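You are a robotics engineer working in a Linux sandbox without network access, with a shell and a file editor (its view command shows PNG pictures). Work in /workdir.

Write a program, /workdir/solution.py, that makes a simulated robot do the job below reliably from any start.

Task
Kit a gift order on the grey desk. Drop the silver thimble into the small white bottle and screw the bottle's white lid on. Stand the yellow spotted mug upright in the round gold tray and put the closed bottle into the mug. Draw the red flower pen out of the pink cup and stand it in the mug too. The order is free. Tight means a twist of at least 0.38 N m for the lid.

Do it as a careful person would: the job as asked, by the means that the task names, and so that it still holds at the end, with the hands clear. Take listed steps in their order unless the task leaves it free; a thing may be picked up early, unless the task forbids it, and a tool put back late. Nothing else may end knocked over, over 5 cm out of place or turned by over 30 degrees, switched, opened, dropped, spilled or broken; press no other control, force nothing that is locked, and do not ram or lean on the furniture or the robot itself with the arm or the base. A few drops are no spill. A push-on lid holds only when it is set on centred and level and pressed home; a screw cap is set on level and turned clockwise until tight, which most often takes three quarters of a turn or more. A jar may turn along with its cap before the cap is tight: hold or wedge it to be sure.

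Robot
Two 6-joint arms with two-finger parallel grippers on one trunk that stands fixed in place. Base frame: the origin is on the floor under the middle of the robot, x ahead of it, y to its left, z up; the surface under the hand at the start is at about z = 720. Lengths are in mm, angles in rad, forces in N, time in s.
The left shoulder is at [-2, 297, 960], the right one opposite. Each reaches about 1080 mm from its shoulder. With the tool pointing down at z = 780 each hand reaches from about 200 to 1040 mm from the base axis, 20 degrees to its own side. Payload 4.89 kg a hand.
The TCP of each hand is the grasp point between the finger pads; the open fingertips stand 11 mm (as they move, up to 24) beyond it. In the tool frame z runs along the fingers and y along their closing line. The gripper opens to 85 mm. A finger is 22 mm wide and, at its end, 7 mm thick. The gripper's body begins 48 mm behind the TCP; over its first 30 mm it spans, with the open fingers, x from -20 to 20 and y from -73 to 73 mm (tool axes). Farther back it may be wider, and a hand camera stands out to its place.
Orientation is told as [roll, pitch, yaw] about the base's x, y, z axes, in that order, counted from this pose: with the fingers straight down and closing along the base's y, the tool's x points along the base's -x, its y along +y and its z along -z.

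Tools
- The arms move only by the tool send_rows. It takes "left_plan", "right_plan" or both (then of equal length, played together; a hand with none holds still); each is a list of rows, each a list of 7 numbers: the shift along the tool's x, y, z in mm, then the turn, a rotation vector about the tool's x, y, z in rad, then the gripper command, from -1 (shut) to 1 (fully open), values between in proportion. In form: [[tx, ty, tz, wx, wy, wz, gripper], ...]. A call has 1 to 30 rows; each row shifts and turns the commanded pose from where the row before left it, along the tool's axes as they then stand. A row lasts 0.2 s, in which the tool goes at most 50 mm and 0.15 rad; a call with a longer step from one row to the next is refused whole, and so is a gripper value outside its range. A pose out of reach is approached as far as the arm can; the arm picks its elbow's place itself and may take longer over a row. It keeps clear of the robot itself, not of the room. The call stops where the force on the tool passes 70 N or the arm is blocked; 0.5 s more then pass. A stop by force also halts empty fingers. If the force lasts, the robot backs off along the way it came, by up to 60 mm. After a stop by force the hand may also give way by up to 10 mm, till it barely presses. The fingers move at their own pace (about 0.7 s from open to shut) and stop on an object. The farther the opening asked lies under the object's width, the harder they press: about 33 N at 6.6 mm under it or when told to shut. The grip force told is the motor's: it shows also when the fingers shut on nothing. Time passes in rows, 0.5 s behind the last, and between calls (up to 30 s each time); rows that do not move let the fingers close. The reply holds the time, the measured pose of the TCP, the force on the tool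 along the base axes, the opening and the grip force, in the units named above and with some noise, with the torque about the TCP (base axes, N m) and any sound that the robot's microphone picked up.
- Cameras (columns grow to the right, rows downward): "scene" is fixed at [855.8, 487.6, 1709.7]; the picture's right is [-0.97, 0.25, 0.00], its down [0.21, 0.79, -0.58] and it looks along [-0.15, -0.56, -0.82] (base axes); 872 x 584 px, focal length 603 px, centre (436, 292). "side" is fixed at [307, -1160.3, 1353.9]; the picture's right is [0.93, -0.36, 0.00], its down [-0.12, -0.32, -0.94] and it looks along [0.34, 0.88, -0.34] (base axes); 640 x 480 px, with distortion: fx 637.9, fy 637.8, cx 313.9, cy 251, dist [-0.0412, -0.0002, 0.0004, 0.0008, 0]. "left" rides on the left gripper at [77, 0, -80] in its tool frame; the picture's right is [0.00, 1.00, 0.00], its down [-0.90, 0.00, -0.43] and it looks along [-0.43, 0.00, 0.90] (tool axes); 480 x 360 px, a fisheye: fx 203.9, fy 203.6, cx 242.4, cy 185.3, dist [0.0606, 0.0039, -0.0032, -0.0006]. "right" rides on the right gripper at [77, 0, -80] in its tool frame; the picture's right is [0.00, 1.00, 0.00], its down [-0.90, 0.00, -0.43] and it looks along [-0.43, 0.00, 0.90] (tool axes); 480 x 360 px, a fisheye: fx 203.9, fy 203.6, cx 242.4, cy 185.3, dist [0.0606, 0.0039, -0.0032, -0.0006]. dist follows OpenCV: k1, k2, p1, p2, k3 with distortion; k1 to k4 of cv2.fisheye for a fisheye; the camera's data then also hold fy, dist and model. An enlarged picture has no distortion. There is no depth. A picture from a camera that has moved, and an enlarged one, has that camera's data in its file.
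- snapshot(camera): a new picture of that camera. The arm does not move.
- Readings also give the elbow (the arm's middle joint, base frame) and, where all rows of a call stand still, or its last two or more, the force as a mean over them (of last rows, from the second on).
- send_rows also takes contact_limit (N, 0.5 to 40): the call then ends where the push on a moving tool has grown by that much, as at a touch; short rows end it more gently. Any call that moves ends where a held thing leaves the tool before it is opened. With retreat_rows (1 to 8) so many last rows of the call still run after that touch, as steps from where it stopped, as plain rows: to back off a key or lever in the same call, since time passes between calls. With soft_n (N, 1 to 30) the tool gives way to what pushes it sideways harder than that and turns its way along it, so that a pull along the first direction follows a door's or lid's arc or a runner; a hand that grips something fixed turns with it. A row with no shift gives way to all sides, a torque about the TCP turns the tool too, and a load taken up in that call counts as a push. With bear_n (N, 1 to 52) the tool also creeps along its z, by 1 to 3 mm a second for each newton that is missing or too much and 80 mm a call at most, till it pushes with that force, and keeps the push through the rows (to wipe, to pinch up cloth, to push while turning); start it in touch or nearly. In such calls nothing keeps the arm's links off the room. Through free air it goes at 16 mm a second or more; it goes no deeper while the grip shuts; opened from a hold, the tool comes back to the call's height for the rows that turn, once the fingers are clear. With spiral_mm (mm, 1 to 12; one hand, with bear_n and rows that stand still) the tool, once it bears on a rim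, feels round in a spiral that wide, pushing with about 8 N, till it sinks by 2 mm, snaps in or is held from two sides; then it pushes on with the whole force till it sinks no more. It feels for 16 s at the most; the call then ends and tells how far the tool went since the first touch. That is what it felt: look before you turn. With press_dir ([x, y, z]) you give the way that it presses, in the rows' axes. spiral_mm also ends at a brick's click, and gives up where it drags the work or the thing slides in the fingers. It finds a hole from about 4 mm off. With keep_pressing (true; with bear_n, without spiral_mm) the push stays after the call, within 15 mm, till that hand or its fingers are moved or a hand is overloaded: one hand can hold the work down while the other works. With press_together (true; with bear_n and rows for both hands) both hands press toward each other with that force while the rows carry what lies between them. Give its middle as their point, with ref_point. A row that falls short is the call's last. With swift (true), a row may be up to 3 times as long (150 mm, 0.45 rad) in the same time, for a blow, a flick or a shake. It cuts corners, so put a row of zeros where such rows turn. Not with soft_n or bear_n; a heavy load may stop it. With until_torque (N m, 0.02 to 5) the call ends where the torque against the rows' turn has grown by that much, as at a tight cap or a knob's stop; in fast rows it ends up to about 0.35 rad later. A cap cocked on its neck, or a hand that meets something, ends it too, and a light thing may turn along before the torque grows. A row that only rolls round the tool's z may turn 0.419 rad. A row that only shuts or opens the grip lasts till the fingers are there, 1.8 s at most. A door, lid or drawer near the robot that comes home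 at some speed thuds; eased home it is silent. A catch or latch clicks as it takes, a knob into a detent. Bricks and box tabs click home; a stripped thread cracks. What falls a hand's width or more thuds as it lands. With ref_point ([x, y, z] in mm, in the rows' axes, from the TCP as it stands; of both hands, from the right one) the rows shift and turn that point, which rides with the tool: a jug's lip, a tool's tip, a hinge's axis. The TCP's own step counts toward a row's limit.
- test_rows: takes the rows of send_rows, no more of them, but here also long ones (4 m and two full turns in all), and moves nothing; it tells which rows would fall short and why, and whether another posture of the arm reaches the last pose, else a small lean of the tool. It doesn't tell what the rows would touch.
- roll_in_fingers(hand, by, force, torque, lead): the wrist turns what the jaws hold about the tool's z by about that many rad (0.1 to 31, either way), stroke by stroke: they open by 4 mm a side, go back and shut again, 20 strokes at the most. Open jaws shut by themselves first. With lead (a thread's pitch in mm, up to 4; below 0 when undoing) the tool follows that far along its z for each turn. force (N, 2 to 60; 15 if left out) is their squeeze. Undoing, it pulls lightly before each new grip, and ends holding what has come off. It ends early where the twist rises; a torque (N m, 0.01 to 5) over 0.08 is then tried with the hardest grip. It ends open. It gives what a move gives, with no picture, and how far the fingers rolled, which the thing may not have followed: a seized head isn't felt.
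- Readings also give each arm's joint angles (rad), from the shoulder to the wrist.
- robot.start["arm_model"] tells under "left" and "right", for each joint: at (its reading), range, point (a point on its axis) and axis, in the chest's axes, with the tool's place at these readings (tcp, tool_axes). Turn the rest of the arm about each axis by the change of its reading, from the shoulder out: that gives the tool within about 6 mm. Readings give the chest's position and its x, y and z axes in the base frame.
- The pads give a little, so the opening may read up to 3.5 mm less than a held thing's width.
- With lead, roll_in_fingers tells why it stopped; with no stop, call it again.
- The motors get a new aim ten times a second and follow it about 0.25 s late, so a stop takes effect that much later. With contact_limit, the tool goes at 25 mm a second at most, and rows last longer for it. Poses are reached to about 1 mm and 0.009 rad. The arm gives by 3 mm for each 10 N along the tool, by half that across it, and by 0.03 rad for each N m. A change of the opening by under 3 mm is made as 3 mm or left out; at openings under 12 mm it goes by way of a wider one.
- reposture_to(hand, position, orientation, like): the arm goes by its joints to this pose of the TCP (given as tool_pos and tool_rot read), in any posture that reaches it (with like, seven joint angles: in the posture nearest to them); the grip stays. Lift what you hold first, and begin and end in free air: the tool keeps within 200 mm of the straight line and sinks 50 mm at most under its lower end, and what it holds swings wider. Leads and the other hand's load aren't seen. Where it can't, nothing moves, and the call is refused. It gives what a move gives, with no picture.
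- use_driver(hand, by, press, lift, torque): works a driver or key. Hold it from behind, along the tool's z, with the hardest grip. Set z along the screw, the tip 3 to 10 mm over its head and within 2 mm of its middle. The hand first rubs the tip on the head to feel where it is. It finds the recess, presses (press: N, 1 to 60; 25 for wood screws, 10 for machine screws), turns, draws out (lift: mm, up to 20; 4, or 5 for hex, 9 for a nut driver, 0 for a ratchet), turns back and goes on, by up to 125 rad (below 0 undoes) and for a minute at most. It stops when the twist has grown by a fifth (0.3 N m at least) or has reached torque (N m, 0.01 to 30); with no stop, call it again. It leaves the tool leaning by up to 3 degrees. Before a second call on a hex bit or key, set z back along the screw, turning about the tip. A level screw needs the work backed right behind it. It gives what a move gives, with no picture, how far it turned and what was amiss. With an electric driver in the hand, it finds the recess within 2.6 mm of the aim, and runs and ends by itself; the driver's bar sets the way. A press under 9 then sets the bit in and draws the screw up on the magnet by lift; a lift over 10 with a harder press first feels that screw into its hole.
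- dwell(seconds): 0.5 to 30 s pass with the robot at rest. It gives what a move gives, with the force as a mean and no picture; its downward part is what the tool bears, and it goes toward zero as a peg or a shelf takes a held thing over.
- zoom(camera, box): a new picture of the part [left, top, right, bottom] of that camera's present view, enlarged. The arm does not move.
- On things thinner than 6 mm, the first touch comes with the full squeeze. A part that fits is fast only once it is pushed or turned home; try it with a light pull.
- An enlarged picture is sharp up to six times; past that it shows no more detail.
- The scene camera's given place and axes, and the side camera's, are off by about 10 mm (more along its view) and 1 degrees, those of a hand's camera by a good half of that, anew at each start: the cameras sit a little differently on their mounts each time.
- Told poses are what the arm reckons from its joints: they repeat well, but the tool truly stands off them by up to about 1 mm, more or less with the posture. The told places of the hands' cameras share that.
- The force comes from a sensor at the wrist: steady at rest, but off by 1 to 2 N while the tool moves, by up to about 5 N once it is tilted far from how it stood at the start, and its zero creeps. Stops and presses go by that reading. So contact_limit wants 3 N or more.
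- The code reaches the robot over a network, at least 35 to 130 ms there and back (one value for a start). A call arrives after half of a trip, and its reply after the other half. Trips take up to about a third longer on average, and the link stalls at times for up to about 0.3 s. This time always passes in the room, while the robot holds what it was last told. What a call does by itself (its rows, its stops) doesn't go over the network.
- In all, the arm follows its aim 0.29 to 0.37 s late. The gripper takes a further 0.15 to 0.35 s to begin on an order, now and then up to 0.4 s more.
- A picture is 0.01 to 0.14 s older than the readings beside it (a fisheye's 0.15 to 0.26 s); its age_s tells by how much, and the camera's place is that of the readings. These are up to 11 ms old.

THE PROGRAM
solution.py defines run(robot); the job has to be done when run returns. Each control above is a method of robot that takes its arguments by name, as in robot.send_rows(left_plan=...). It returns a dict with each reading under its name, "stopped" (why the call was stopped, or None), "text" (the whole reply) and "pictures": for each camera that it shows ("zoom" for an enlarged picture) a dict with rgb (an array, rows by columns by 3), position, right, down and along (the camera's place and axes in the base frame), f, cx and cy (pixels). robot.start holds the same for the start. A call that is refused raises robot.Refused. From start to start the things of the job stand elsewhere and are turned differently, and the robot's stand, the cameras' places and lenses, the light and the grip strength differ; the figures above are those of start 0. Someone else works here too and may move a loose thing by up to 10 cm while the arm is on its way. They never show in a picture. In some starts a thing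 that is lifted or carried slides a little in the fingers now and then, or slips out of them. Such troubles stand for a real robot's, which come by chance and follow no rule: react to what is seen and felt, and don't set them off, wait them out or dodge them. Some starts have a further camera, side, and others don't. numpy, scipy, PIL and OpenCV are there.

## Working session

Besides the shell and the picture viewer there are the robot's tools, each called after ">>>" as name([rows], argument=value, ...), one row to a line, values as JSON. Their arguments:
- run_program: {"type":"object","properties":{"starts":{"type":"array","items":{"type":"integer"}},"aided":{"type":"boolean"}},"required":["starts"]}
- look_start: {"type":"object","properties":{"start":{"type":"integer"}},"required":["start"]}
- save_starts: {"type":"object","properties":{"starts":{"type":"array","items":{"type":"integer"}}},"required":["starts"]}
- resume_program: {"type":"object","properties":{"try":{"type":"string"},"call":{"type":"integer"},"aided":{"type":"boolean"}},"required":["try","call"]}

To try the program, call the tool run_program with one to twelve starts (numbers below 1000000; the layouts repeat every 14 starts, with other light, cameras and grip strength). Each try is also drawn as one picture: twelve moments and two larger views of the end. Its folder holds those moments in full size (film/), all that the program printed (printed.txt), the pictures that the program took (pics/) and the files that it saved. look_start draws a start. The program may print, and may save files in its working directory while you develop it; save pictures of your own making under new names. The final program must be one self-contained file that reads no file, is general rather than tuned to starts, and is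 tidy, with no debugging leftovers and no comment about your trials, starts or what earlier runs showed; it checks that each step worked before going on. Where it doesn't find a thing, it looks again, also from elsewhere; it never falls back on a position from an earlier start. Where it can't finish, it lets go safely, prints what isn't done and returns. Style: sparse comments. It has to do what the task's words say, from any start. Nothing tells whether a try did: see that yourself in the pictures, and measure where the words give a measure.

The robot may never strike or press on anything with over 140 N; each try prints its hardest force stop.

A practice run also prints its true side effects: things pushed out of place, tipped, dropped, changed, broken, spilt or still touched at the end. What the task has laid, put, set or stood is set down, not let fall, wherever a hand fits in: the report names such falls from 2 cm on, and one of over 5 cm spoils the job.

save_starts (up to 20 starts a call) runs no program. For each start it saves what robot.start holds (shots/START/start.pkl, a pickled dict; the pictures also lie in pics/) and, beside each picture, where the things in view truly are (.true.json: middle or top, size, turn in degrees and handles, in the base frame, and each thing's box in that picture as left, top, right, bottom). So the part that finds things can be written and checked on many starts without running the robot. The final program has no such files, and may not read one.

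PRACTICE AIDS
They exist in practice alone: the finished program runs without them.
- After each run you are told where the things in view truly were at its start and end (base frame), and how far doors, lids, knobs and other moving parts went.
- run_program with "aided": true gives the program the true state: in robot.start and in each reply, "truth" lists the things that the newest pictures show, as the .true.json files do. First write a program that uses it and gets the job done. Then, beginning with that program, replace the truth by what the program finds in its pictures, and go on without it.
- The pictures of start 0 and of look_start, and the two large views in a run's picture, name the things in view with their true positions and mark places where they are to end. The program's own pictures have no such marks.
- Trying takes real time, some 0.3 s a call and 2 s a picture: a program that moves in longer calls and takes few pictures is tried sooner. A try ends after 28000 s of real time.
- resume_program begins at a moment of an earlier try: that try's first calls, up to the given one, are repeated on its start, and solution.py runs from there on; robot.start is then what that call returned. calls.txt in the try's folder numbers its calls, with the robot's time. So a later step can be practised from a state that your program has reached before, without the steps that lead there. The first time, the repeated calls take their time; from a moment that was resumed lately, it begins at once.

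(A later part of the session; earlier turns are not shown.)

>>> run_program(starts=[0,1,2,3,4,5,6,7,8,9,10,11], aided=true)

```text
start 0: the program ran to its end; ended at 45 s after 41 calls; force stops 0; side effects: none; picture: runs/009_start0/film.png
truly, at the start (base frame, mm): thimble middle [581.0, -145.0, 751.0], turned -90.0 degrees; calcium bottle middle [673.0, -156.0, 775.0], turned 147.0 degrees; mug middle [931.0, -223.0, 795.0], turned -45.0 degrees; coin dish middle [988.0, 181.0, 752.0], turned 110.0 degrees; flower pen middle [909.0, -423.0, 830.0], turned -22.0 degrees; scanner lid middle [612.0, -601.0, 880.0], turned to -0.0 degrees (shut 0.0, open 65.0); printer ink door middle [491.0, -533.0, 813.0], turned to -0.0 degrees (shut 0.0, open 85.0); ink cartridge middle [523.0, -565.0, 804.0], turned -135.0 degrees; memo pad middle [802.0, -307.0, 758.0], turned -33.0 degrees; memo pad middle [799.0, -304.0, 746.0], turned -45.0 degrees; printer middle [583.0, -625.0, 854.0], turned -135.0 degrees
truly, at the end (base frame, mm): thimble middle [581.0, -145.0, 751.0], turned -90.0 degrees; calcium bottle middle [673.0, -156.0, 775.0], turned 147.0 degrees; mug middle [931.0, -223.0, 795.0], turned -45.0 degrees; coin dish middle [988.0, 181.0, 752.0], turned 110.0 degrees; flower pen middle [909.0, -423.0, 830.0], turned -22.0 degrees; monitor middle [1160.0, -45.0, 947.0], turned -123.0 degrees; notepad middle [1174.0, 283.0, 748.0], turned 15.0 degrees; scanner lid middle [612.0, -601.0, 880.0], turned to -0.0 degrees (shut 0.0, open 65.0); printer ink door middle [491.0, -533.0, 813.0], turned to -0.0 degrees (shut 0.0, open 85.0); ink cartridge middle [523.0, -565.0, 804.0], turned -135.0 degrees; monitor power key middle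 [1080.0, -81.0, 758.0], slid to -0.0 (shut 0.0, open 2.0); keyboard tray middle [1088.0, 154.0, 626.0], slid to 0.0 (shut 0.0, open 250.0); lid middle [742.0, -35.0, 747.0], turned -45.0 degrees; memo pad middle [802.0, -307.0, 758.0], turned -33.0 degrees; memo pad middle [799.0, -304.0, 746.0], turned -45.0 degrees; printer middle [583.0, -625.0, 854.0], turned -135.0 degrees
truly, parts that move: scanner lid turns from 0 (shut) to 65 (open) degrees: -0 at the start, -0 to -0 on the way, -0 at the end; printer ink door turns from 0 (shut) to 85 (open) degrees: -0 at the start, -0 to -0 on the way, -0 at the end; monitor power key slides from 0 (shut) to 2 (open) mm: -0 at the start, -0 to -0 on the way, -0 at the end; keyboard tray slides from 0 (shut) to 250 (open) mm: 0 at the start, 0 to 0 on the way, 0 at the end

start 1: the program ran to its end; ended at 47 s after 41 calls; force stops 0; side effects: none; picture: runs/009_start1/film.png
truly, at the start (base frame, mm): thimble middle [686.0, -120.0, 751.0], turned 125.0 degrees; calcium bottle middle [755.0, -285.0, 775.0], turned 50.0 degrees; mug middle [931.0, -294.0, 795.0], turned -45.0 degrees; coin dish middle [897.0, 50.0, 752.0], turned 73.0 degrees; flower pen middle [909.0, -494.0, 830.0], turned -22.0 degrees; scanner lid middle [612.0, -672.0, 880.0], turned to -0.0 degrees (shut 0.0, open 65.0); printer ink door middle [491.0, -604.0, 813.0], turned to -0.0 degrees (shut 0.0, open 85.0); ink cartridge middle [524.0, -636.0, 804.0], turned -135.0 degrees; printer power key middle [409.0, -765.0, 872.0], slid to -0.0 (shut 0.0, open 2.0); lid middle [743.0, -106.0, 747.0], turned -45.0 degrees; printer middle [583.0, -696.0, 854.0], turned -135.0 degrees; printer copy key middle [434.0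, -790.0, 872.0], slid to -0.0 (shut 0.0, open 2.0); printer scan key middle [459.0, -814.0, 872.0], slid to -0.0 (shut 0.0, open 2.0)
truly, at the end (base frame, mm): thimble middle [686.0, -120.0, 751.0], turned 125.0 degrees; calcium bottle middle [755.0, -285.0, 775.0], turned 50.0 degrees; mug middle [931.0, -294.0, 795.0], turned -45.0 degrees; coin dish middle [897.0, 50.0, 752.0], turned 73.0 degrees; flower pen middle [909.0, -494.0, 830.0], turned -22.0 degrees; lid middle [743.0, -106.0, 747.0], turned -45.0 degrees; monitor middle [1160.0, -116.0, 947.0], turned -123.0 degrees; monitor power key middle [1080.0, -152.0, 758.0], slid to -0.0 (shut 0.0, open 2.0); printer ink door middle [491.0, -604.0, 813.0], turned to -0.0 degrees (shut 0.0, open 85.0); scanner lid middle [612.0, -672.0, 880.0], turned to -0.0 degrees (shut 0.0, open 65.0); memo pad middle [802.0, -377.0, 758.0], turned -33.0 degrees; memo pad middle [799.0, -374.0, 746.0], turned -45.0 degrees; notepad middle [1174.0, 213.0, 748.0], turned 15.0 degrees; ink cartridge middle [524.0, -636.0, 804.0], turned -135.0 degrees; keyboard tray middle [1088.0, 83.0, 626.0], slid to 0.0 (shut 0.0, open 250.0)
truly, parts that move: scanner lid turns from 0 (shut) to 65 (open) degrees: -0 at the start, -0 to -0 on the way, -0 at the end; printer ink door turns from 0 (shut) to 85 (open) degrees: -0 at the start, -0 to -0 on the way, -0 at the end; printer power key slides from 0 (shut) to 2 (open) mm: -0 at the start, -0 to -0 on the way, -0 at the end; printer copy key slides from 0 (shut) to 2 (open) mm: -0 at the start, -0 to -0 on the way, -0 at the end; printer scan key slides from 0 (shut) to 2 (open) mm: -0 at the start, -0 to -0 on the way, -0 at the end; monitor power key slides from 0 (shut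) to 2 (open) mm: -0 at the start, -0 to -0 on the way, -0 at the end; keyboard tray slides from 0 (shut) to 250 (open) mm: 0 at the start, 0 to 0 on the way, 0 at the end

start 2: the program ran to its end; ended at 48 s after 41 calls; force stops 0; side effects: none; picture: runs/009_start2/film.png
truly, at the start (base frame, mm): thimble middle [612.0, -104.0, 751.0], turned 69.0 degrees; calcium bottle middle [630.0, -167.0, 775.0], turned 120.0 degrees; mug middle [895.0, -258.0, 795.0], turned -45.0 degrees; coin dish middle [869.0, 103.0, 752.0], turned 153.0 degrees; flower pen middle [874.0, -458.0, 830.0], turned -22.0 degrees; scanner lid middle [577.0, -637.0, 880.0], turned to -0.0 degrees (shut 0.0, open 65.0); printer ink door middle [456.0, -569.0, 813.0], turned to -0.0 degrees (shut 0.0, open 85.0); ink cartridge middle [488.0, -601.0, 804.0], turned -135.0 degrees; memo pad middle [767.0, -342.0, 758.0], turned -33.0 degrees; memo pad middle [764.0, -339.0, 746.0], turned -45.0 degrees
truly, at the end (base frame, mm): thimble middle [612.0, -104.0, 751.0], turned 69.0 degrees; calcium bottle middle [630.0, -167.0, 775.0], turned 120.0 degrees; mug middle [895.0, -258.0, 795.0], turned -45.0 degrees; coin dish middle [869.0, 103.0, 752.0], turned 153.0 degrees; flower pen middle [874.0, -458.0, 830.0], turned -22.0 degrees; lid middle [707.0, -70.0, 747.0], turned -45.0 degrees; monitor middle [1125.0, -80.0, 947.0], turned -123.0 degrees; scanner lid middle [577.0, -637.0, 880.0], turned to -0.0 degrees (shut 0.0, open 65.0); printer ink door middle [456.0, -569.0, 813.0], turned to -0.0 degrees (shut 0.0, open 85.0); memo pad middle [767.0, -342.0, 758.0], turned -33.0 degrees; memo pad middle [764.0, -339.0, 746.0], turned -45.0 degrees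; ink cartridge middle [488.0, -601.0, 804.0], turned -135.0 degrees; notepad middle [1138.0, 248.0, 748.0], turned 15.0 degrees; printer middle [548.0, -661.0, 854.0], turned -135.0 degrees
truly, parts that move: scanner lid turns from 0 (shut) to 65 (open) degrees: -0 at the start, -0 to -0 on the way, -0 at the end; printer ink door turns from 0 (shut) to 85 (open) degrees: -0 at the start, -0 to -0 on the way, -0 at the end; keyboard tray slides from 0 (shut) to 250 (open) mm: 0 at the start, 0 to 0 on the way, 0 at the end; monitor power key slides from 0 (shut) to 2 (open) mm: -0 at the start, -0 to -0 on the way, -0 at the end

start 3: the program ran to its end; ended at 48 s after 41 calls; force stops 0; side effects: none; picture: runs/009_start3/film.png
truly, at the start (base frame, mm): thimble middle [558.0, -167.0, 751.0], turned 45.0 degrees; calcium bottle middle [776.0, -147.0, 775.0], turned 136.0 degrees; mug middle [833.0, -243.0, 795.0], turned 133.0 degrees; coin dish middle [905.0, 106.0, 752.0], turned -165.0 degrees; flower pen middle [874.0, -458.0, 830.0], turned -22.0 degrees; printer ink door middle [456.0, -569.0, 813.0], turned to -0.0 degrees (shut 0.0, open 85.0); scanner lid middle [577.0, -637.0, 880.0], turned to -0.0 degrees (shut 0.0, open 65.0); ink cartridge middle [488.0, -601.0, 804.0], turned -135.0 degrees; lid middle [707.0, -70.0, 747.0], turned -45.0 degrees; memo pad middle [767.0, -342.0, 758.0], turned -33.0 degrees; memo pad middle [764.0, -339.0, 746.0], turned -45.0 degrees; printer middle [548.0, -661.0, 854.0], turned -135.0 degrees
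truly, at the end (base frame, mm): thimble middle [558.0, -167.0, 751.0], turned 45.0 degrees; calcium bottle middle [776.0, -147.0, 775.0], turned 136.0 degrees; mug middle [833.0, -243.0, 795.0], turned 133.0 degrees; coin dish middle [905.0, 106.0, 752.0], turned -165.0 degrees; flower pen middle [874.0, -458.0, 830.0], turned -22.0 degrees; monitor middle [1125.0, -80.0, 947.0], turned -123.0 degrees; lid middle [707.0, -70.0, 747.0], turned -45.0 degrees; monitor power key middle [1044.0, -116.0, 758.0], slid to -0.0 (shut 0.0, open 2.0); scanner lid middle [577.0, -637.0, 880.0], turned to -0.0 degrees (shut 0.0, open 65.0); printer ink door middle [456.0, -569.0, 813.0], turned to -0.0 degrees (shut 0.0, open 85.0); notepad middle [1138.0, 248.0, 748.0], turned 15.0 degrees; memo pad middle [767.0, -342.0, 758.0], turned -33.0 degrees; memo pad middle [764.0, -339.0, 746.0], turned -45.0 degrees; ink cartridge middle [488.0, -601.0, 804.0], turned -135.0 degrees; keyboard tray middle [1052.0, 118.0, 626.0], slid to 0.0 (shut 0.0, open 250.0); printer middle [548.0, -661.0, 854.0], turned -135.0 degrees
truly, parts that move: printer ink door turns from 0 (shut) to 85 (open) degrees: -0 at the start, -0 to -0 on the way, -0 at the end; scanner lid turns from 0 (shut) to 65 (open) degrees: -0 at the start, -0 to -0 on the way, -0 at the end; monitor power key slides from 0 (shut) to 2 (open) mm: -0 at the start, -0 to -0 on the way, -0 at the end; keyboard tray slides from 0 (shut) to 250 (open) mm: 0 at the start, 0 to 0 on the way, 0 at the end

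start 4: the program ran to its end; ended at 48 s after 41 calls; force stops 0; side effects: none; picture: runs/009_start4/film.png
truly, at the start (base frame, mm): thimble middle [694.0, -143.0, 751.0], turned -46.0 degrees; calcium bottle middle [706.0, -270.0, 775.0], turned -144.0 degrees; mug middle [895.0, -259.0, 795.0], turned -45.0 degrees; coin dish middle [803.0, 44.0, 752.0], turned -160.0 degrees; flower pen middle [873.0, -459.0, 830.0], turned -22.0 degrees; scanner lid middle [577.0, -637.0, 880.0], turned to -0.0 degrees (shut 0.0, open 65.0); printer ink door middle [456.0, -569.0, 813.0], turned to -0.0 degrees (shut 0.0, open 85.0); ink cartridge middle [488.0, -601.0, 804.0], turned -135.0 degrees; printer middle [548.0, -661.0, 854.0], turned -135.0 degrees; memo pad middle [767.0, -342.0, 758.0], turned -33.0 degrees
truly, at the end (base frame, mm): thimble middle [694.0, -143.0, 751.0], turned -46.0 degrees; calcium bottle middle [706.0, -270.0, 775.0], turned -144.0 degrees; mug middle [895.0, -259.0, 795.0], turned -45.0 degrees; coin dish middle [803.0, 44.0, 752.0], turned -160.0 degrees; flower pen middle [873.0, -459.0, 830.0], turned -22.0 degrees; lid middle [707.0, -71.0, 747.0], turned -45.0 degrees; scanner lid middle [577.0, -637.0, 880.0], turned to -0.0 degrees (shut 0.0, open 65.0); printer ink door middle [456.0, -569.0, 813.0], turned to -0.0 degrees (shut 0.0, open 85.0); monitor middle [1125.0, -81.0, 947.0], turned -123.0 degrees; memo pad middle [767.0, -342.0, 758.0], turned -33.0 degrees; monitor power key middle [1044.0, -117.0, 758.0], slid to -0.0 (shut 0.0, open 2.0); memo pad middle [764.0, -339.0, 746.0], turned -45.0 degrees; ink cartridge middle [488.0, -601.0, 804.0], turned -135.0 degrees; printer middle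 [548.0, -661.0, 854.0], turned -135.0 degrees
truly, parts that move: scanner lid turns from 0 (shut) to 65 (open) degrees: -0 at the start, -0 to -0 on the way, -0 at the end; printer ink door turns from 0 (shut) to 85 (open) degrees: -0 at the start, -0 to -0 on the way, -0 at the end; monitor power key slides from 0 (shut) to 2 (open) mm: -0 at the start, -0 to -0 on the way, -0 at the end; keyboard tray slides from 0 (shut) to 250 (open) mm: 0 at the start, 0 to 0 on the way, 0 at the end

start 5: the program ran to its end; ended at 47 s after 41 calls; force stops 0; side effects: none; picture: runs/009_start5/film.png
truly, at the start (base frame, mm): thimble middle [696.0, -177.0, 751.0], turned 18.0 degrees; calcium bottle middle [850.0, -116.0, 775.0], turned 83.0 degrees; mug middle [966.0, -259.0, 795.0], turned -45.0 degrees; coin dish middle [957.0, 125.0, 752.0], turned 8.0 degrees; flower pen middle [944.0, -459.0, 830.0], turned -22.0 degrees; scanner lid middle [648.0, -637.0, 880.0], turned to -0.0 degrees (shut 0.0, open 65.0); memo pad middle [837.0, -342.0, 758.0], turned -33.0 degrees; printer ink door middle [526.0, -569.0, 813.0], turned to -0.0 degrees (shut 0.0, open 85.0); memo pad middle [834.0, -339.0, 746.0], turned -45.0 degrees; ink cartridge middle [559.0, -601.0, 804.0], turned -135.0 degrees; pen cup middle [973.0, -464.0, 795.0], turned -45.0 degrees; printer middle [618.0, -661.0, 854.0], turned -135.0 degrees
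truly, at the end (base frame, mm): thimble middle [696.0, -177.0, 751.0], turned 18.0 degrees; calcium bottle middle [850.0, -116.0, 775.0], turned 83.0 degrees; mug middle [966.0, -259.0, 795.0], turned -45.0 degrees; coin dish middle [957.0, 125.0, 752.0], turned 8.0 degrees; flower pen middle [944.0, -459.0, 830.0], turned -22.0 degrees; lid middle [778.0, -71.0, 747.0], turned -45.0 degrees; monitor middle [1196.0, -81.0, 947.0], turned -123.0 degrees; printer ink door middle [526.0, -569.0, 813.0], turned to -0.0 degrees (shut 0.0, open 85.0); scanner lid middle [648.0, -637.0, 880.0], turned to -0.0 degrees (shut 0.0, open 65.0); notepad middle [1209.0, 247.0, 748.0], turned 15.0 degrees; ink cartridge middle [559.0, -601.0, 804.0], turned -135.0 degrees; memo pad middle [837.0, -342.0, 758.0], turned -33.0 degrees; memo pad middle [834.0, -339.0, 746.0], turned -45.0 degrees
truly, parts that move: scanner lid turns from 0 (shut) to 65 (open) degrees: -0 at the start, -0 to -0 on the way, -0 at the end; printer ink door turns from 0 (shut) to 85 (open) degrees: -0 at the start, -0 to -0 on the way, -0 at the end; keyboard tray slides from 0 (shut) to 250 (open) mm: 0 at the start, 0 to 0 on the way, 0 at the end; monitor power key slides from 0 (shut) to 2 (open) mm: -0 at the start, -0 to -0 on the way, -0 at the end

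start 6: the program ran to its end; ended at 48 s after 41 calls; force stops 0; side effects: none; picture: runs/009_start6/film.png
truly, at the start (base frame, mm): thimble middle [785.0, -141.0, 751.0], turned 17.0 degrees; calcium bottle middle [513.0, -129.0, 775.0], turned -94.0 degrees; mug middle [895.0, -259.0, 795.0], turned -45.0 degrees; coin dish middle [928.0, 74.0, 752.0], turned -133.0 degrees; flower pen middle [873.0, -459.0, 830.0], turned -22.0 degrees; scanner lid middle [577.0, -637.0, 880.0], turned to -0.0 degrees (shut 0.0, open 65.0); printer ink door middle [456.0, -569.0, 813.0], turned to -0.0 degrees (shut 0.0, open 85.0); ink cartridge middle [488.0, -601.0, 804.0], turned -135.0 degrees; printer middle [548.0, -661.0, 854.0], turned -135.0 degrees; memo pad middle [767.0, -342.0, 758.0], turned -33.0 degrees; pen cup middle [902.0, -464.0, 795.0], turned -45.0 degrees; memo pad middle [764.0, -339.0, 746.0], turned -45.0 degrees; printer copy key middle [398.0, -754.0, 872.0], slid to -0.0 (shut 0.0, open 2.0); printer power key middle [373.0, -730.0, 872.0], slid to -0.0 (shut 0.0, open 2.0)
truly, at the end (base frame, mm): thimble middle [785.0, -141.0, 751.0], turned 17.0 degrees; calcium bottle middle [513.0, -129.0, 775.0], turned -94.0 degrees; mug middle [895.0, -259.0, 795.0], turned -45.0 degrees; coin dish middle [928.0, 74.0, 752.0], turned -133.0 degrees; flower pen middle [873.0, -459.0, 830.0], turned -22.0 degrees; monitor middle [1125.0, -81.0, 947.0], turned -123.0 degrees; monitor power key middle [1044.0, -117.0, 758.0], slid to -0.0 (shut 0.0, open 2.0); lid middle [707.0, -71.0, 747.0], turned -45.0 degrees; scanner lid middle [577.0, -637.0, 880.0], turned to -0.0 degrees (shut 0.0, open 65.0); printer ink door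 middle [456.0, -569.0, 813.0], turned to -0.0 degrees (shut 0.0, open 85.0); notepad middle [1138.0, 247.0, 748.0], turned 15.0 degrees; memo pad middle [767.0, -342.0, 758.0], turned -33.0 degrees; keyboard tray middle [1052.0, 118.0, 626.0], slid to 0.0 (shut 0.0, open 250.0); memo pad middle [764.0, -339.0, 746.0], turned -45.0 degrees; ink cartridge middle [488.0, -601.0, 804.0], turned -135.0 degrees; printer middle [548.0, -661.0, 854.0], turned -135.0 degrees
truly, parts that move: scanner lid turns from 0 (shut) to 65 (open) degrees: -0 at the start, -0 to -0 on the way, -0 at the end; printer ink door turns from 0 (shut) to 85 (open) degrees: -0 at the start, -0 to -0 on the way, -0 at the end; printer copy key slides from 0 (shut) to 2 (open) mm: -0 at the start, -0 to -0 on the way, -0 at the end; printer power key slides from 0 (shut) to 2 (open) mm: -0 at the start, -0 to -0 on the way, -0 at the end; monitor power key slides from 0 (shut) to 2 (open) mm: -0 at the start, -0 to -0 on the way, -0 at the end; keyboard tray slides from 0 (shut) to 250 (open) mm: 0 at the start, 0 to 0 on the way, 0 at the end

start 7: the program ran to its end; ended at 49 s after 41 calls; force stops 0; side effects: none; picture: runs/009_start7/film.png
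truly, at the start (base frame, mm): thimble middle [750.0, -218.0, 751.0], turned -69.0 degrees; calcium bottle middle [745.0, -135.0, 775.0], turned 169.0 degrees; mug middle [895.0, -258.0, 795.0], turned -45.0 degrees; coin dish middle [931.0, 107.0, 752.0], turned 129.0 degrees; flower pen middle [874.0, -458.0, 830.0], turned -22.0 degrees; scanner lid middle [577.0, -637.0, 880.0], turned to -0.0 degrees (shut 0.0, open 65.0); printer ink door middle [456.0, -569.0, 813.0], turned to -0.0 degrees (shut 0.0, open 85.0); ink cartridge middle [488.0, -601.0, 804.0], turned -135.0 degrees; printer middle [548.0, -661.0, 854.0], turned -135.0 degrees; printer power key middle [374.0, -730.0, 872.0], slid to -0.0 (shut 0.0, open 2.0); printer copy key middle [398.0, -754.0, 872.0], slid to -0.0 (shut 0.0, open 2.0); printer scan key middle [423.0, -779.0, 872.0], slid to -0.0 (shut 0.0, open 2.0); memo pad middle [767.0, -342.0, 758.0], turned -33.0 degrees; memo pad middle [764.0, -339.0, 746.0], turned -45.0 degrees; pen cup middle [902.0, -463.0, 795.0], turned -45.0 degrees
truly, at the end (base frame, mm): thimble middle [750.0, -218.0, 751.0], turned -69.0 degrees; calcium bottle middle [745.0, -135.0, 775.0], turned 169.0 degrees; mug middle [895.0, -258.0, 795.0], turned -45.0 degrees; coin dish middle [931.0, 107.0, 752.0], turned 129.0 degrees; flower pen middle [874.0, -458.0, 830.0], turned -22.0 degrees; monitor middle [1125.0, -80.0, 947.0], turned -123.0 degrees; monitor power key middle [1044.0, -116.0, 758.0], slid to -0.0 (shut 0.0, open 2.0); notepad middle [1138.0, 248.0, 748.0], turned 15.0 degrees; lid middle [707.0, -70.0, 747.0], turned -45.0 degrees; scanner lid middle [577.0, -637.0, 880.0], turned to -0.0 degrees (shut 0.0, open 65.0); printer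 ink door middle [456.0, -569.0, 813.0], turned to -0.0 degrees (shut 0.0, open 85.0); memo pad middle [767.0, -342.0, 758.0], turned -33.0 degrees; memo pad middle [764.0, -339.0, 746.0], turned -45.0 degrees; ink cartridge middle [488.0, -601.0, 804.0], turned -135.0 degrees; printer middle [548.0, -661.0, 854.0], turned -135.0 degrees
truly, parts that move: scanner lid turns from 0 (shut) to 65 (open) degrees: -0 at the start, -0 to -0 on the way, -0 at the end; printer ink door turns from 0 (shut) to 85 (open) degrees: -0 at the start, -0 to -0 on the way, -0 at the end; printer power key slides from 0 (shut) to 2 (open) mm: -0 at the start, -0 to -0 on the way, -0 at the end; printer copy key slides from 0 (shut) to 2 (open) mm: -0 at the start, -0 to -0 on the way, -0 at the end; printer scan key slides from 0 (shut) to 2 (open) mm: -0 at the start, -0 to -0 on the way, -0 at the end; monitor power key slides from 0 (shut) to 2 (open) mm: -0 at the start, -0 to -0 on the way, -0 at the end; keyboard tray slides from 0 (shut) to 250 (open) mm: 0 at the start, 0 to 0 on the way, 0 at the end

start 8: the program ran to its end; ended at 46 s after 41 calls; force stops 0; side effects: none; picture: runs/009_start8/film.png
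truly, at the start (base frame, mm): thimble middle [562.0, -165.0, 751.0], turned 91.0 degrees; calcium bottle middle [670.0, -273.0, 775.0], turned 85.0 degrees; mug middle [860.0, -294.0, 795.0], turned -45.0 degrees; coin dish middle [870.0, 31.0, 752.0], turned 138.0 degrees; flower pen middle [838.0, -494.0, 830.0], turned -22.0 degrees; scanner lid middle [542.0, -672.0, 880.0], turned to -0.0 degrees (shut 0.0, open 65.0); printer ink door middle [421.0, -604.0, 813.0], turned to -0.0 degrees (shut 0.0, open 85.0); lid middle [672.0, -106.0, 747.0], turned -45.0 degrees
truly, at the end (base frame, mm): thimble middle [562.0, -165.0, 751.0], turned 91.0 degrees; calcium bottle middle [670.0, -273.0, 775.0], turned 85.0 degrees; mug middle [860.0, -294.0, 795.0], turned -45.0 degrees; coin dish middle [870.0, 31.0, 752.0], turned 138.0 degrees; flower pen middle [838.0, -494.0, 830.0], turned -22.0 degrees; monitor middle [1090.0, -116.0, 947.0], turned -123.0 degrees; lid middle [672.0, -106.0, 747.0], turned -45.0 degrees; memo pad middle [731.0, -377.0, 758.0], turned -33.0 degrees; memo pad middle [728.0, -374.0, 746.0], turned -45.0 degrees; notepad middle [1103.0, 213.0, 748.0], turned 15.0 degrees; scanner lid middle [542.0, -672.0, 880.0], turned to -0.0 degrees (shut 0.0, open 65.0); printer ink door middle [421.0, -604.0, 813.0], turned to -0.0 degrees (shut 0.0, open 85.0); ink cartridge middle [453.0, -636.0, 804.0], turned -135.0 degrees; pen cup middle [867.0, -499.0, 795.0], turned -45.0 degrees
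truly, parts that move: scanner lid turns from 0 (shut) to 65 (open) degrees: -0 at the start, -0 to -0 on the way, -0 at the end; printer ink door turns from 0 (shut) to 85 (open) degrees: -0 at the start, -0 to -0 on the way, -0 at the end; keyboard tray slides from 0 (shut) to 250 (open) mm: 0 at the start, 0 to 0 on the way, 0 at the end; monitor power key slides from 0 (shut) to 2 (open) mm: -0 at the start, -0 to -0 on the way, -0 at the end

start 9: the program ran to its end; ended at 49 s after 41 calls; force stops 0; side effects: none; picture: runs/009_start9/film.png
truly, at the start (base frame, mm): thimble middle [692.0, -307.0, 751.0], turned 67.0 degrees; calcium bottle middle [772.0, -210.0, 775.0], turned -136.0 degrees; mug middle [869.0, -292.0, 795.0], turned -40.0 degrees; coin dish middle [880.0, -24.0, 752.0], turned 92.0 degrees; flower pen middle [909.0, -494.0, 830.0], turned -22.0 degrees; printer ink door middle [491.0, -604.0, 813.0], turned to -0.0 degrees (shut 0.0, open 85.0); scanner lid middle [612.0, -672.0, 880.0], turned to -0.0 degrees (shut 0.0, open 65.0); ink cartridge middle [524.0, -636.0, 804.0], turned -135.0 degrees; printer power key middle [409.0, -765.0, 872.0], slid to -0.0 (shut 0.0, open 2.0); printer middle [583.0, -696.0, 854.0], turned -135.0 degrees; printer copy key middle [434.0, -790.0, 872.0], slid to -0.0 (shut 0.0, open 2.0); printer scan key middle [459.0, -814.0, 872.0], slid to -0.0 (shut 0.0, open 2.0)
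truly, at the end (base frame, mm): thimble middle [692.0, -307.0, 751.0], turned 67.0 degrees; calcium bottle middle [772.0, -210.0, 775.0], turned -136.0 degrees; mug middle [869.0, -292.0, 795.0], turned -40.0 degrees; coin dish middle [880.0, -24.0, 752.0], turned 92.0 degrees; flower pen middle [909.0, -494.0, 830.0], turned -22.0 degrees; lid middle [743.0, -106.0, 747.0], turned -45.0 degrees; monitor middle [1160.0, -116.0, 947.0], turned -123.0 degrees; monitor power key middle [1080.0, -152.0, 758.0], slid to -0.0 (shut 0.0, open 2.0); printer ink door middle [491.0, -604.0, 813.0], turned to -0.0 degrees (shut 0.0, open 85.0); scanner lid middle [612.0, -672.0, 880.0], turned to -0.0 degrees (shut 0.0, open 65.0); memo pad middle [802.0, -377.0, 758.0], turned -33.0 degrees; memo pad middle [799.0, -374.0, 746.0], turned -45.0 degrees; ink cartridge middle [524.0, -636.0, 804.0], turned -135.0 degrees; keyboard tray middle [1088.0, 83.0, 626.0], slid to 0.0 (shut 0.0, open 250.0)
truly, parts that move: printer ink door turns from 0 (shut) to 85 (open) degrees: -0 at the start, -0 to -0 on the way, -0 at the end; scanner lid turns from 0 (shut) to 65 (open) degrees: -0 at the start, -0 to -0 on the way, -0 at the end; printer power key slides from 0 (shut) to 2 (open) mm: -0 at the start, -0 to -0 on the way, -0 at the end; printer copy key slides from 0 (shut) to 2 (open) mm: -0 at the start, -0 to -0 on the way, -0 at the end; printer scan key slides from 0 (shut) to 2 (open) mm: -0 at the start, -0 to -0 on the way, -0 at the end; monitor power key slides from 0 (shut) to 2 (open) mm: -0 at the start, -0 to -0 on the way, -0 at the end; keyboard tray slides from 0 (shut) to 250 (open) mm: 0 at the start, 0 to 0 on the way, 0 at the end

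start 10: the program ran to its end; ended at 47 s after 41 calls; force stops 0; side effects: none; picture: runs/009_start10/film.png
truly, at the start (base frame, mm): thimble middle [644.0, -57.0, 751.0], turned 26.0 degrees; calcium bottle middle [661.0, -164.0, 775.0], turned 2.0 degrees; mug middle [931.0, -223.0, 795.0], turned -45.0 degrees; coin dish middle [864.0, 97.0, 752.0], turned -149.0 degrees; flower pen middle [909.0, -423.0, 830.0], turned -22.0 degrees; printer ink door middle [491.0, -533.0, 813.0], turned to -0.0 degrees (shut 0.0, open 85.0); scanner lid middle [612.0, -601.0, 880.0], turned to -0.0 degrees (shut 0.0, open 65.0); ink cartridge middle [523.0, -565.0, 804.0], turned -135.0 degrees; memo pad middle [802.0, -307.0, 758.0], turned -33.0 degrees; memo pad middle [799.0, -304.0, 746.0], turned -45.0 degrees; lid middle [742.0, -35.0, 747.0], turned -45.0 degrees; printer middle [583.0, -625.0, 854.0], turned -135.0 degrees
truly, at the end (base frame, mm): thimble middle [644.0, -57.0, 751.0], turned 26.0 degrees; calcium bottle middle [661.0, -164.0, 775.0], turned 2.0 degrees; mug middle [931.0, -223.0, 795.0], turned -45.0 degrees; coin dish middle [864.0, 97.0, 752.0], turned -149.0 degrees; flower pen middle [909.0, -423.0, 830.0], turned -22.0 degrees; lid middle [742.0, -35.0, 747.0], turned -45.0 degrees; scanner lid middle [612.0, -601.0, 880.0], turned to -0.0 degrees (shut 0.0, open 65.0); printer ink door middle [491.0, -533.0, 813.0], turned to -0.0 degrees (shut 0.0, open 85.0); monitor middle [1160.0, -45.0, 947.0], turned -123.0 degrees; ink cartridge middle [523.0, -565.0, 804.0], turned -135.0 degrees; monitor power key middle [1080.0, -81.0, 758.0], slid to -0.0 (shut 0.0, open 2.0); memo pad middle [802.0, -307.0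, 758.0], turned -33.0 degrees; memo pad middle [799.0, -304.0, 746.0], turned -45.0 degrees; printer middle [583.0, -625.0, 854.0], turned -135.0 degrees; keyboard tray middle [1088.0, 154.0, 626.0], slid to 0.0 (shut 0.0, open 250.0); printer power key middle [409.0, -694.0, 872.0], slid to -0.0 (shut 0.0, open 2.0)
truly, parts that move: printer ink door turns from 0 (shut) to 85 (open) degrees: -0 at the start, -0 to -0 on the way, -0 at the end; scanner lid turns from 0 (shut) to 65 (open) degrees: -0 at the start, -0 to -0 on the way, -0 at the end; monitor power key slides from 0 (shut) to 2 (open) mm: -0 at the start, -0 to -0 on the way, -0 at the end; keyboard tray slides from 0 (shut) to 250 (open) mm: 0 at the start, 0 to 0 on the way, 0 at the end; printer power key slides from 0 (shut) to 2 (open) mm: -0 at the start, -0 to -0 on the way, -0 at the end

start 11: the program ran to its end; ended at 51 s after 41 calls; force stops 0; side effects: none; picture: runs/009_start11/film.png
truly, at the start (base frame, mm): thimble middle [617.0, -73.0, 751.0], turned 22.0 degrees; calcium bottle middle [748.0, -138.0, 775.0], turned -130.0 degrees; mug middle [899.0, -241.0, 795.0], turned -41.0 degrees; coin dish middle [911.0, 5.0, 752.0], turned -84.0 degrees; flower pen middle [944.0, -458.0, 830.0], turned -22.0 degrees; printer ink door middle [527.0, -569.0, 813.0], turned to -0.0 degrees (shut 0.0, open 85.0); scanner lid middle [648.0, -637.0, 880.0], turned to -0.0 degrees (shut 0.0, open 65.0); ink cartridge middle [559.0, -601.0, 804.0], turned -135.0 degrees; printer middle [619.0, -661.0, 854.0], turned -135.0 degrees; printer power key middle [444.0, -730.0, 872.0], slid to -0.0 (shut 0.0, open 2.0); printer copy key middle [469.0, -754.0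, 872.0], slid to -0.0 (shut 0.0, open 2.0); memo pad middle [837.0, -342.0, 758.0], turned -33.0 degrees
truly, at the end (base frame, mm): thimble middle [617.0, -73.0, 751.0], turned 22.0 degrees; calcium bottle middle [748.0, -138.0, 775.0], turned -130.0 degrees; mug middle [899.0, -241.0, 795.0], turned -41.0 degrees; coin dish middle [911.0, 5.0, 752.0], turned -84.0 degrees; flower pen middle [944.0, -458.0, 830.0], turned -22.0 degrees; lid middle [778.0, -70.0, 747.0], turned -45.0 degrees; monitor middle [1196.0, -80.0, 947.0], turned -123.0 degrees; monitor power key middle [1115.0, -116.0, 758.0], slid to -0.0 (shut 0.0, open 2.0); printer ink door middle [527.0, -569.0, 813.0], turned to -0.0 degrees (shut 0.0, open 85.0); scanner lid middle [648.0, -637.0, 880.0], turned to -0.0 degrees (shut 0.0, open 65.0); ink cartridge middle [559.0, -601.0, 804.0], turned -135.0 degrees; memo pad middle [837.0, -342.0, 758.0], turned -33.0 degrees; memo pad middle [835.0, -339.0, 746.0], turned -45.0 degrees; keyboard tray middle [1123.0, 118.0, 626.0], slid to 0.0 (shut 0.0, open 250.0); small pail middle [1068.0, -346.0, 817.0], turned -75.0 degrees
truly, parts that move: printer ink door turns from 0 (shut) to 85 (open) degrees: -0 at the start, -0 to -0 on the way, -0 at the end; scanner lid turns from 0 (shut) to 65 (open) degrees: -0 at the start, -0 to -0 on the way, -0 at the end; printer power key slides from 0 (shut) to 2 (open) mm: -0 at the start, -0 to -0 on the way, -0 at the end; printer copy key slides from 0 (shut) to 2 (open) mm: -0 at the start, -0 to -0 on the way, -0 at the end; monitor power key slides from 0 (shut) to 2 (open) mm: -0 at the start, -0 to -0 on the way, -0 at the end; keyboard tray slides from 0 (shut) to 250 (open) mm: 0 at the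 start, 0 to 0 on the way, 0 at the end
```

```bash
cd /workdir; ls; ls dev runs; cat dev/lib0.py dev/util.py dev/e8.py
```

```text
dev
pics
runs
shots
solution.py
start0
tab.py
dev:
big.py
e1.py
e2.py
e3.py
e4.py
e5.py
e6.py
e7.py
e8.py
hg.py
lib0.py
mont.py
tri.py
util.py

runs:
002_start0
003_start0
004_start0
005_start0
006_start0
007_start0
008_start0
009_start0
009_start1
009_start10
009_start11
009_start2
009_start3
009_start4
009_start5
009_start6
009_start7
009_start8
009_start9
import pickle, time
import numpy as np, cv2
from scipy.spatial.transform import Rotation as Rot
R0=np.diag([-1.,1,-1])
def rpy2R(r): return Rot.from_euler('xyz',r).as_matrix()@R0
def R2rpy(R): return Rot.from_matrix(R@R0).as_euler('xyz')
def ori(yaw=0,pitch=0,roll=0):
    # yaw about base z of a tool leaning forward by pitch, rolled about its own z
    return Rot.from_euler('z',yaw).as_matrix()@Rot.from_euler('y',-pitch).as_matrix()@R0@Rot.from_euler('z',roll).as_matrix()
def project(c,P):
    P=np.atleast_2d(P)-c['position']
    x,y,z=P@c['right'],P@c['down'],P@c['along']
    fy=c.get('fy',c['f'])
    if c.get('model')=='fisheye':
        r=np.hypot(x,y)+1e-9; t=np.arctan2(r,z); k=c['dist']
        td=t*(1+k[0]*t**2+k[1]*t**4+k[2]*t**6+k[3]*t**8)
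        return np.c_[c['f']*td*x/r+c['cx'],fy*td*y/r+c['cy']]
    x,y=x/z,y/z
    if c.get('model')=='radial':
        k=c['dist'];r2=x*x+y*y;s=1+k[0]*r2+k[1]*r2**2+k[4]*r2**3
        x,y=x*s+2*k[2]*x*y+k[3]*(r2+2*x*x),y*s+k[2]*(r2+2*y*y)+2*k[3]*x*y
    return np.c_[c['f']*x+c['cx'],fy*y+c['cy']]
def rays(c,uv):
    uv=np.atleast_2d(uv).astype(float)
    x=(uv[:,0]-c['cx'])/c['f'];y=(uv[:,1]-c['cy'])/c.get('fy',c['f'])
    if c.get('model')=='fisheye':
        td=np.hypot(x,y)+1e-12;t=td.copy();k=c['dist']
        for _ in range(12): t=td/(1+k[0]*t**2+k[1]*t**4+k[2]*t**6+k[3]*t**8)
        d=np.c_[np.sin(t)*x/td,np.sin(t)*y/td,np.cos(t)]
    else:
        if c.get('model')=='radial':
            k=c['dist'];x0,y0=x,y
            for _ in range(8):
                r2=x*x+y*y;s=1+k[0]*r2+k[1]*r2**2+k[4]*r2**3
                x,y=(x0-2*k[2]*x*y-k[3]*(r2+2*x*x))/s,(y0-k[2]*(r2+2*y*y)-2*k[3]*x*y)/s
        d=np.c_[x,y,np.ones_like(x)];d/=np.linalg.norm(d,axis=1)[:,None]
    return d@np.array([c['right'],c['down'],c['along']])
def onz(c,uv,z):
    d=rays(c,uv);return c['position']+d*((z-c['position'][2])/d[:,2])[:,None]
class Bot:
    def __init__(s,robot):
        s.r=robot;s.last=robot.start;s.g={h:(1. if s.last[h+'_grip_width']>80 else -1.) for h in('left','right')};s.log=[]
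    def pose(s,h): return np.array(s.last[h+'_tool_pos'],float),rpy2R(s.last[h+'_tool_rot'])
    def call(s,name,**k):
        r=getattr(s.r,name)(**k)
        if 'left_tool_pos' in r: s.last=r
        return r
    def rows(s,h,p,R,step=40,turn=.12,g=None):
        p0,Ra=s.pose(h);p=np.array(p,float)
        w=Rot.from_matrix(Ra.T@R).as_rotvec()
        n=int(max(1,np.ceil(np.linalg.norm(p-p0)/step),np.ceil(np.linalg.norm(w)/turn)))
        out=[]
        for i in range(n):
            Ri=Ra@Rot.from_rotvec(w*i/n).as_matrix()
            out.append([*map(float,Ri.T@(p-p0)/n),*map(float,w/n),s.g[h]])
        return out
    def go(s,h,p,R=None,step=40,turn=.12,**k):
        if R is None:R=s.pose(h)[1]
        rows=s.rows(h,p,R,step,turn)
        for i in range(0,len(rows),30):
            r=s.call('send_rows',**{h+'_plan':rows[i:i+30]},**k)
            if r['stopped']:break
        q,Q=s.pose(h)
        print('go',h,np.round(p,1),'err',np.round(q-p,1),np.round(Rot.from_matrix(Q@R.T).as_rotvec(),3),r['stopped'],'F',r[h+'_contact_force'],'T',r[h+'_ft_torque'],'w',r[h+'_grip_width'],'t',r['time'],list(r.get('pictures',{})))
        return r
    def grip(s,h,w):
        s.g[h]=float(np.clip(w/42.5-1,-1,1))
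        r=s.call('send_rows',**{h+'_plan':[[0,0,0,0,0,0,s.g[h]]]})
        print('grip',h,w,'->',r[h+'_grip_width'],r[h+'_gripper_force'],'F',r[h+'_contact_force'],r[h+'_tool_pos'],'t',r['time'],r['stopped'])
        return r
    def keep(s,tag,r):
        for c,p in r['pictures'].items():
            s.log.append(dict(tag=tag,cam=c,pic=p,state={k:v for k,v in s.last.items() if k not in('pictures','text')}))
        pickle.dump(s.log,open('log.pkl','wb'))
    def snap(s,c,tag=''):
        r=s.call('snapshot',camera=c);s.keep(tag,r);return r['pictures'][c]
    def zoom(s,c,cam,P,rad,tag=''):
        P=np.array(P,float);u=project(cam,P)[0];h=cam['f']*rad/np.linalg.norm(P-cam['position'])
        H,W=cam['rgb'].shape[:2]
        box=[int(max(0,u[0]-h*W/H)),int(max(0,u[1]-h)),int(min(W,u[0]+h*W/H)),int(min(H,u[1]+h))]
        try: r=s.call('zoom',camera=c,box=box)
        except s.r.Refused as e: print('refused',box,e);return
        s.keep(tag,r);z=r['pictures']['zoom'];print('zoom',tag,box,{k:(v if k!='rgb' else v.shape) for k,v in z.items()});return z
def truth(b,names=('thimble','calcium bottle','lid','mug','flower pen','coin dish'),cam='side'):
    r=b.call('snapshot',camera=cam)
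    T=r['truth']['things'] if isinstance(r['truth'],dict) else r['truth']
    print([ (t['name'],t['centre'],t.get('yaw'),t.get('tilt')) for t in T if t['name'] in names])
    return r['pictures'][cam]
def show(r,tag):
    print(tag,r['stopped'],'p',r['right_tool_pos'],r['right_tool_rot'],'F',r['right_contact_force'],'T',r['right_ft_torque'],'LF',r['left_contact_force'],'LT',r['left_ft_torque'],'w',r['right_grip_width'],r['left_grip_width'],'t',r['time'],[l for l in r['text'].split('\n') if not l.startswith(('left','right','time','chest'))])
def run(robot):
    b=Bot(robot);T={}
    def upd(r):
        L=r['truth']['things'] if isinstance(r['truth'],dict) else r['truth']
        for t in L:T.setdefault(t['name'],t)
        return L
    def still(h): b.call('send_rows',**{h+'_plan':[[0,0,0,0,0,0,b.g[h]]]*2})
    def cam(h):
        p,R=b.pose(h);return dict(robot.start['pictures'][h],position=p+R@[77,0,-80],right=R[:,1],down=R@[-.903,0,-.43],along=R@[-.43,0,.903])
    def zoom(h,P,rad,tag):
        c=cam(h);u=project(c,P)[0];s=c['f']*rad/np.linalg.norm(P-c['position'])
        r=b.call('zoom',camera=h,box=[int(max(0,u[0]-s)),int(max(0,u[1]-s)),int(min(480,u[0]+s)),int(min(360,u[1]+s))]);b.last=dict(b.last,truth=upd(r));b.keep(tag,r)
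    def snap(h,tag):
        r=b.call('snapshot',camera=h);upd(r);b.keep(tag,r)
    def over(h,P,R,dist):
        b.go(h,np.array(P)-R@[77,0,-80+dist],R);still(h)
    upd(robot.start)
    b.go('left',[430,250,1120],ori(0))
    over('right',[620,-170,740],ori(0),340);snap('right','survey')
    zoom('right',np.array([660,-170,740.]),200,'wide')
    C=lambda n:np.array(T[n]['centre'],float)
    for n in('thimble','calcium bottle','lid'):
        if n in T: zoom('right',C(n),45,'far '+n)
    B=C('calcium bottle')+[0,0,35]
    for yaw,pitch,d in((0,0,190),(-1.2,0,190),(1.5,0,190),(.3,.45,260)):
        over('right',B,ori(yaw,pitch),d);zoom('right',B,38,'cal')
    for n in('thimble','lid'):
        if n in T: over('right',C(n)*[1,1,0]+[0,0,740],ori(0),255);zoom('right',C(n),45,'near '+n)
    t=T['mug'];a=np.radians(t['yaw']);M=C('mug')-16*np.array([np.cos(a),np.sin(a),0])
    b.go('right',[M[0]-120,M[1],960],ori(0,.1));still('right');snap('right','mugs');zoom('right',M,100,'mug')
    P=C('flower pen')+[-15,-7,30]
    for yaw,pitch in((-.7,.7),(-1.3,.6)):
        over('right',P,ori(yaw,pitch),220);zoom('right',P,75,'pen')
    b.go('right',[560,-330,1080],ori(0))
    D=C('coin dish')
    over('left',D,ori(-.3,.45),300);snap('left','tray');zoom('left',D,100,'trayz')
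    pickle.dump(T,open('T.pkl','wb'))
```

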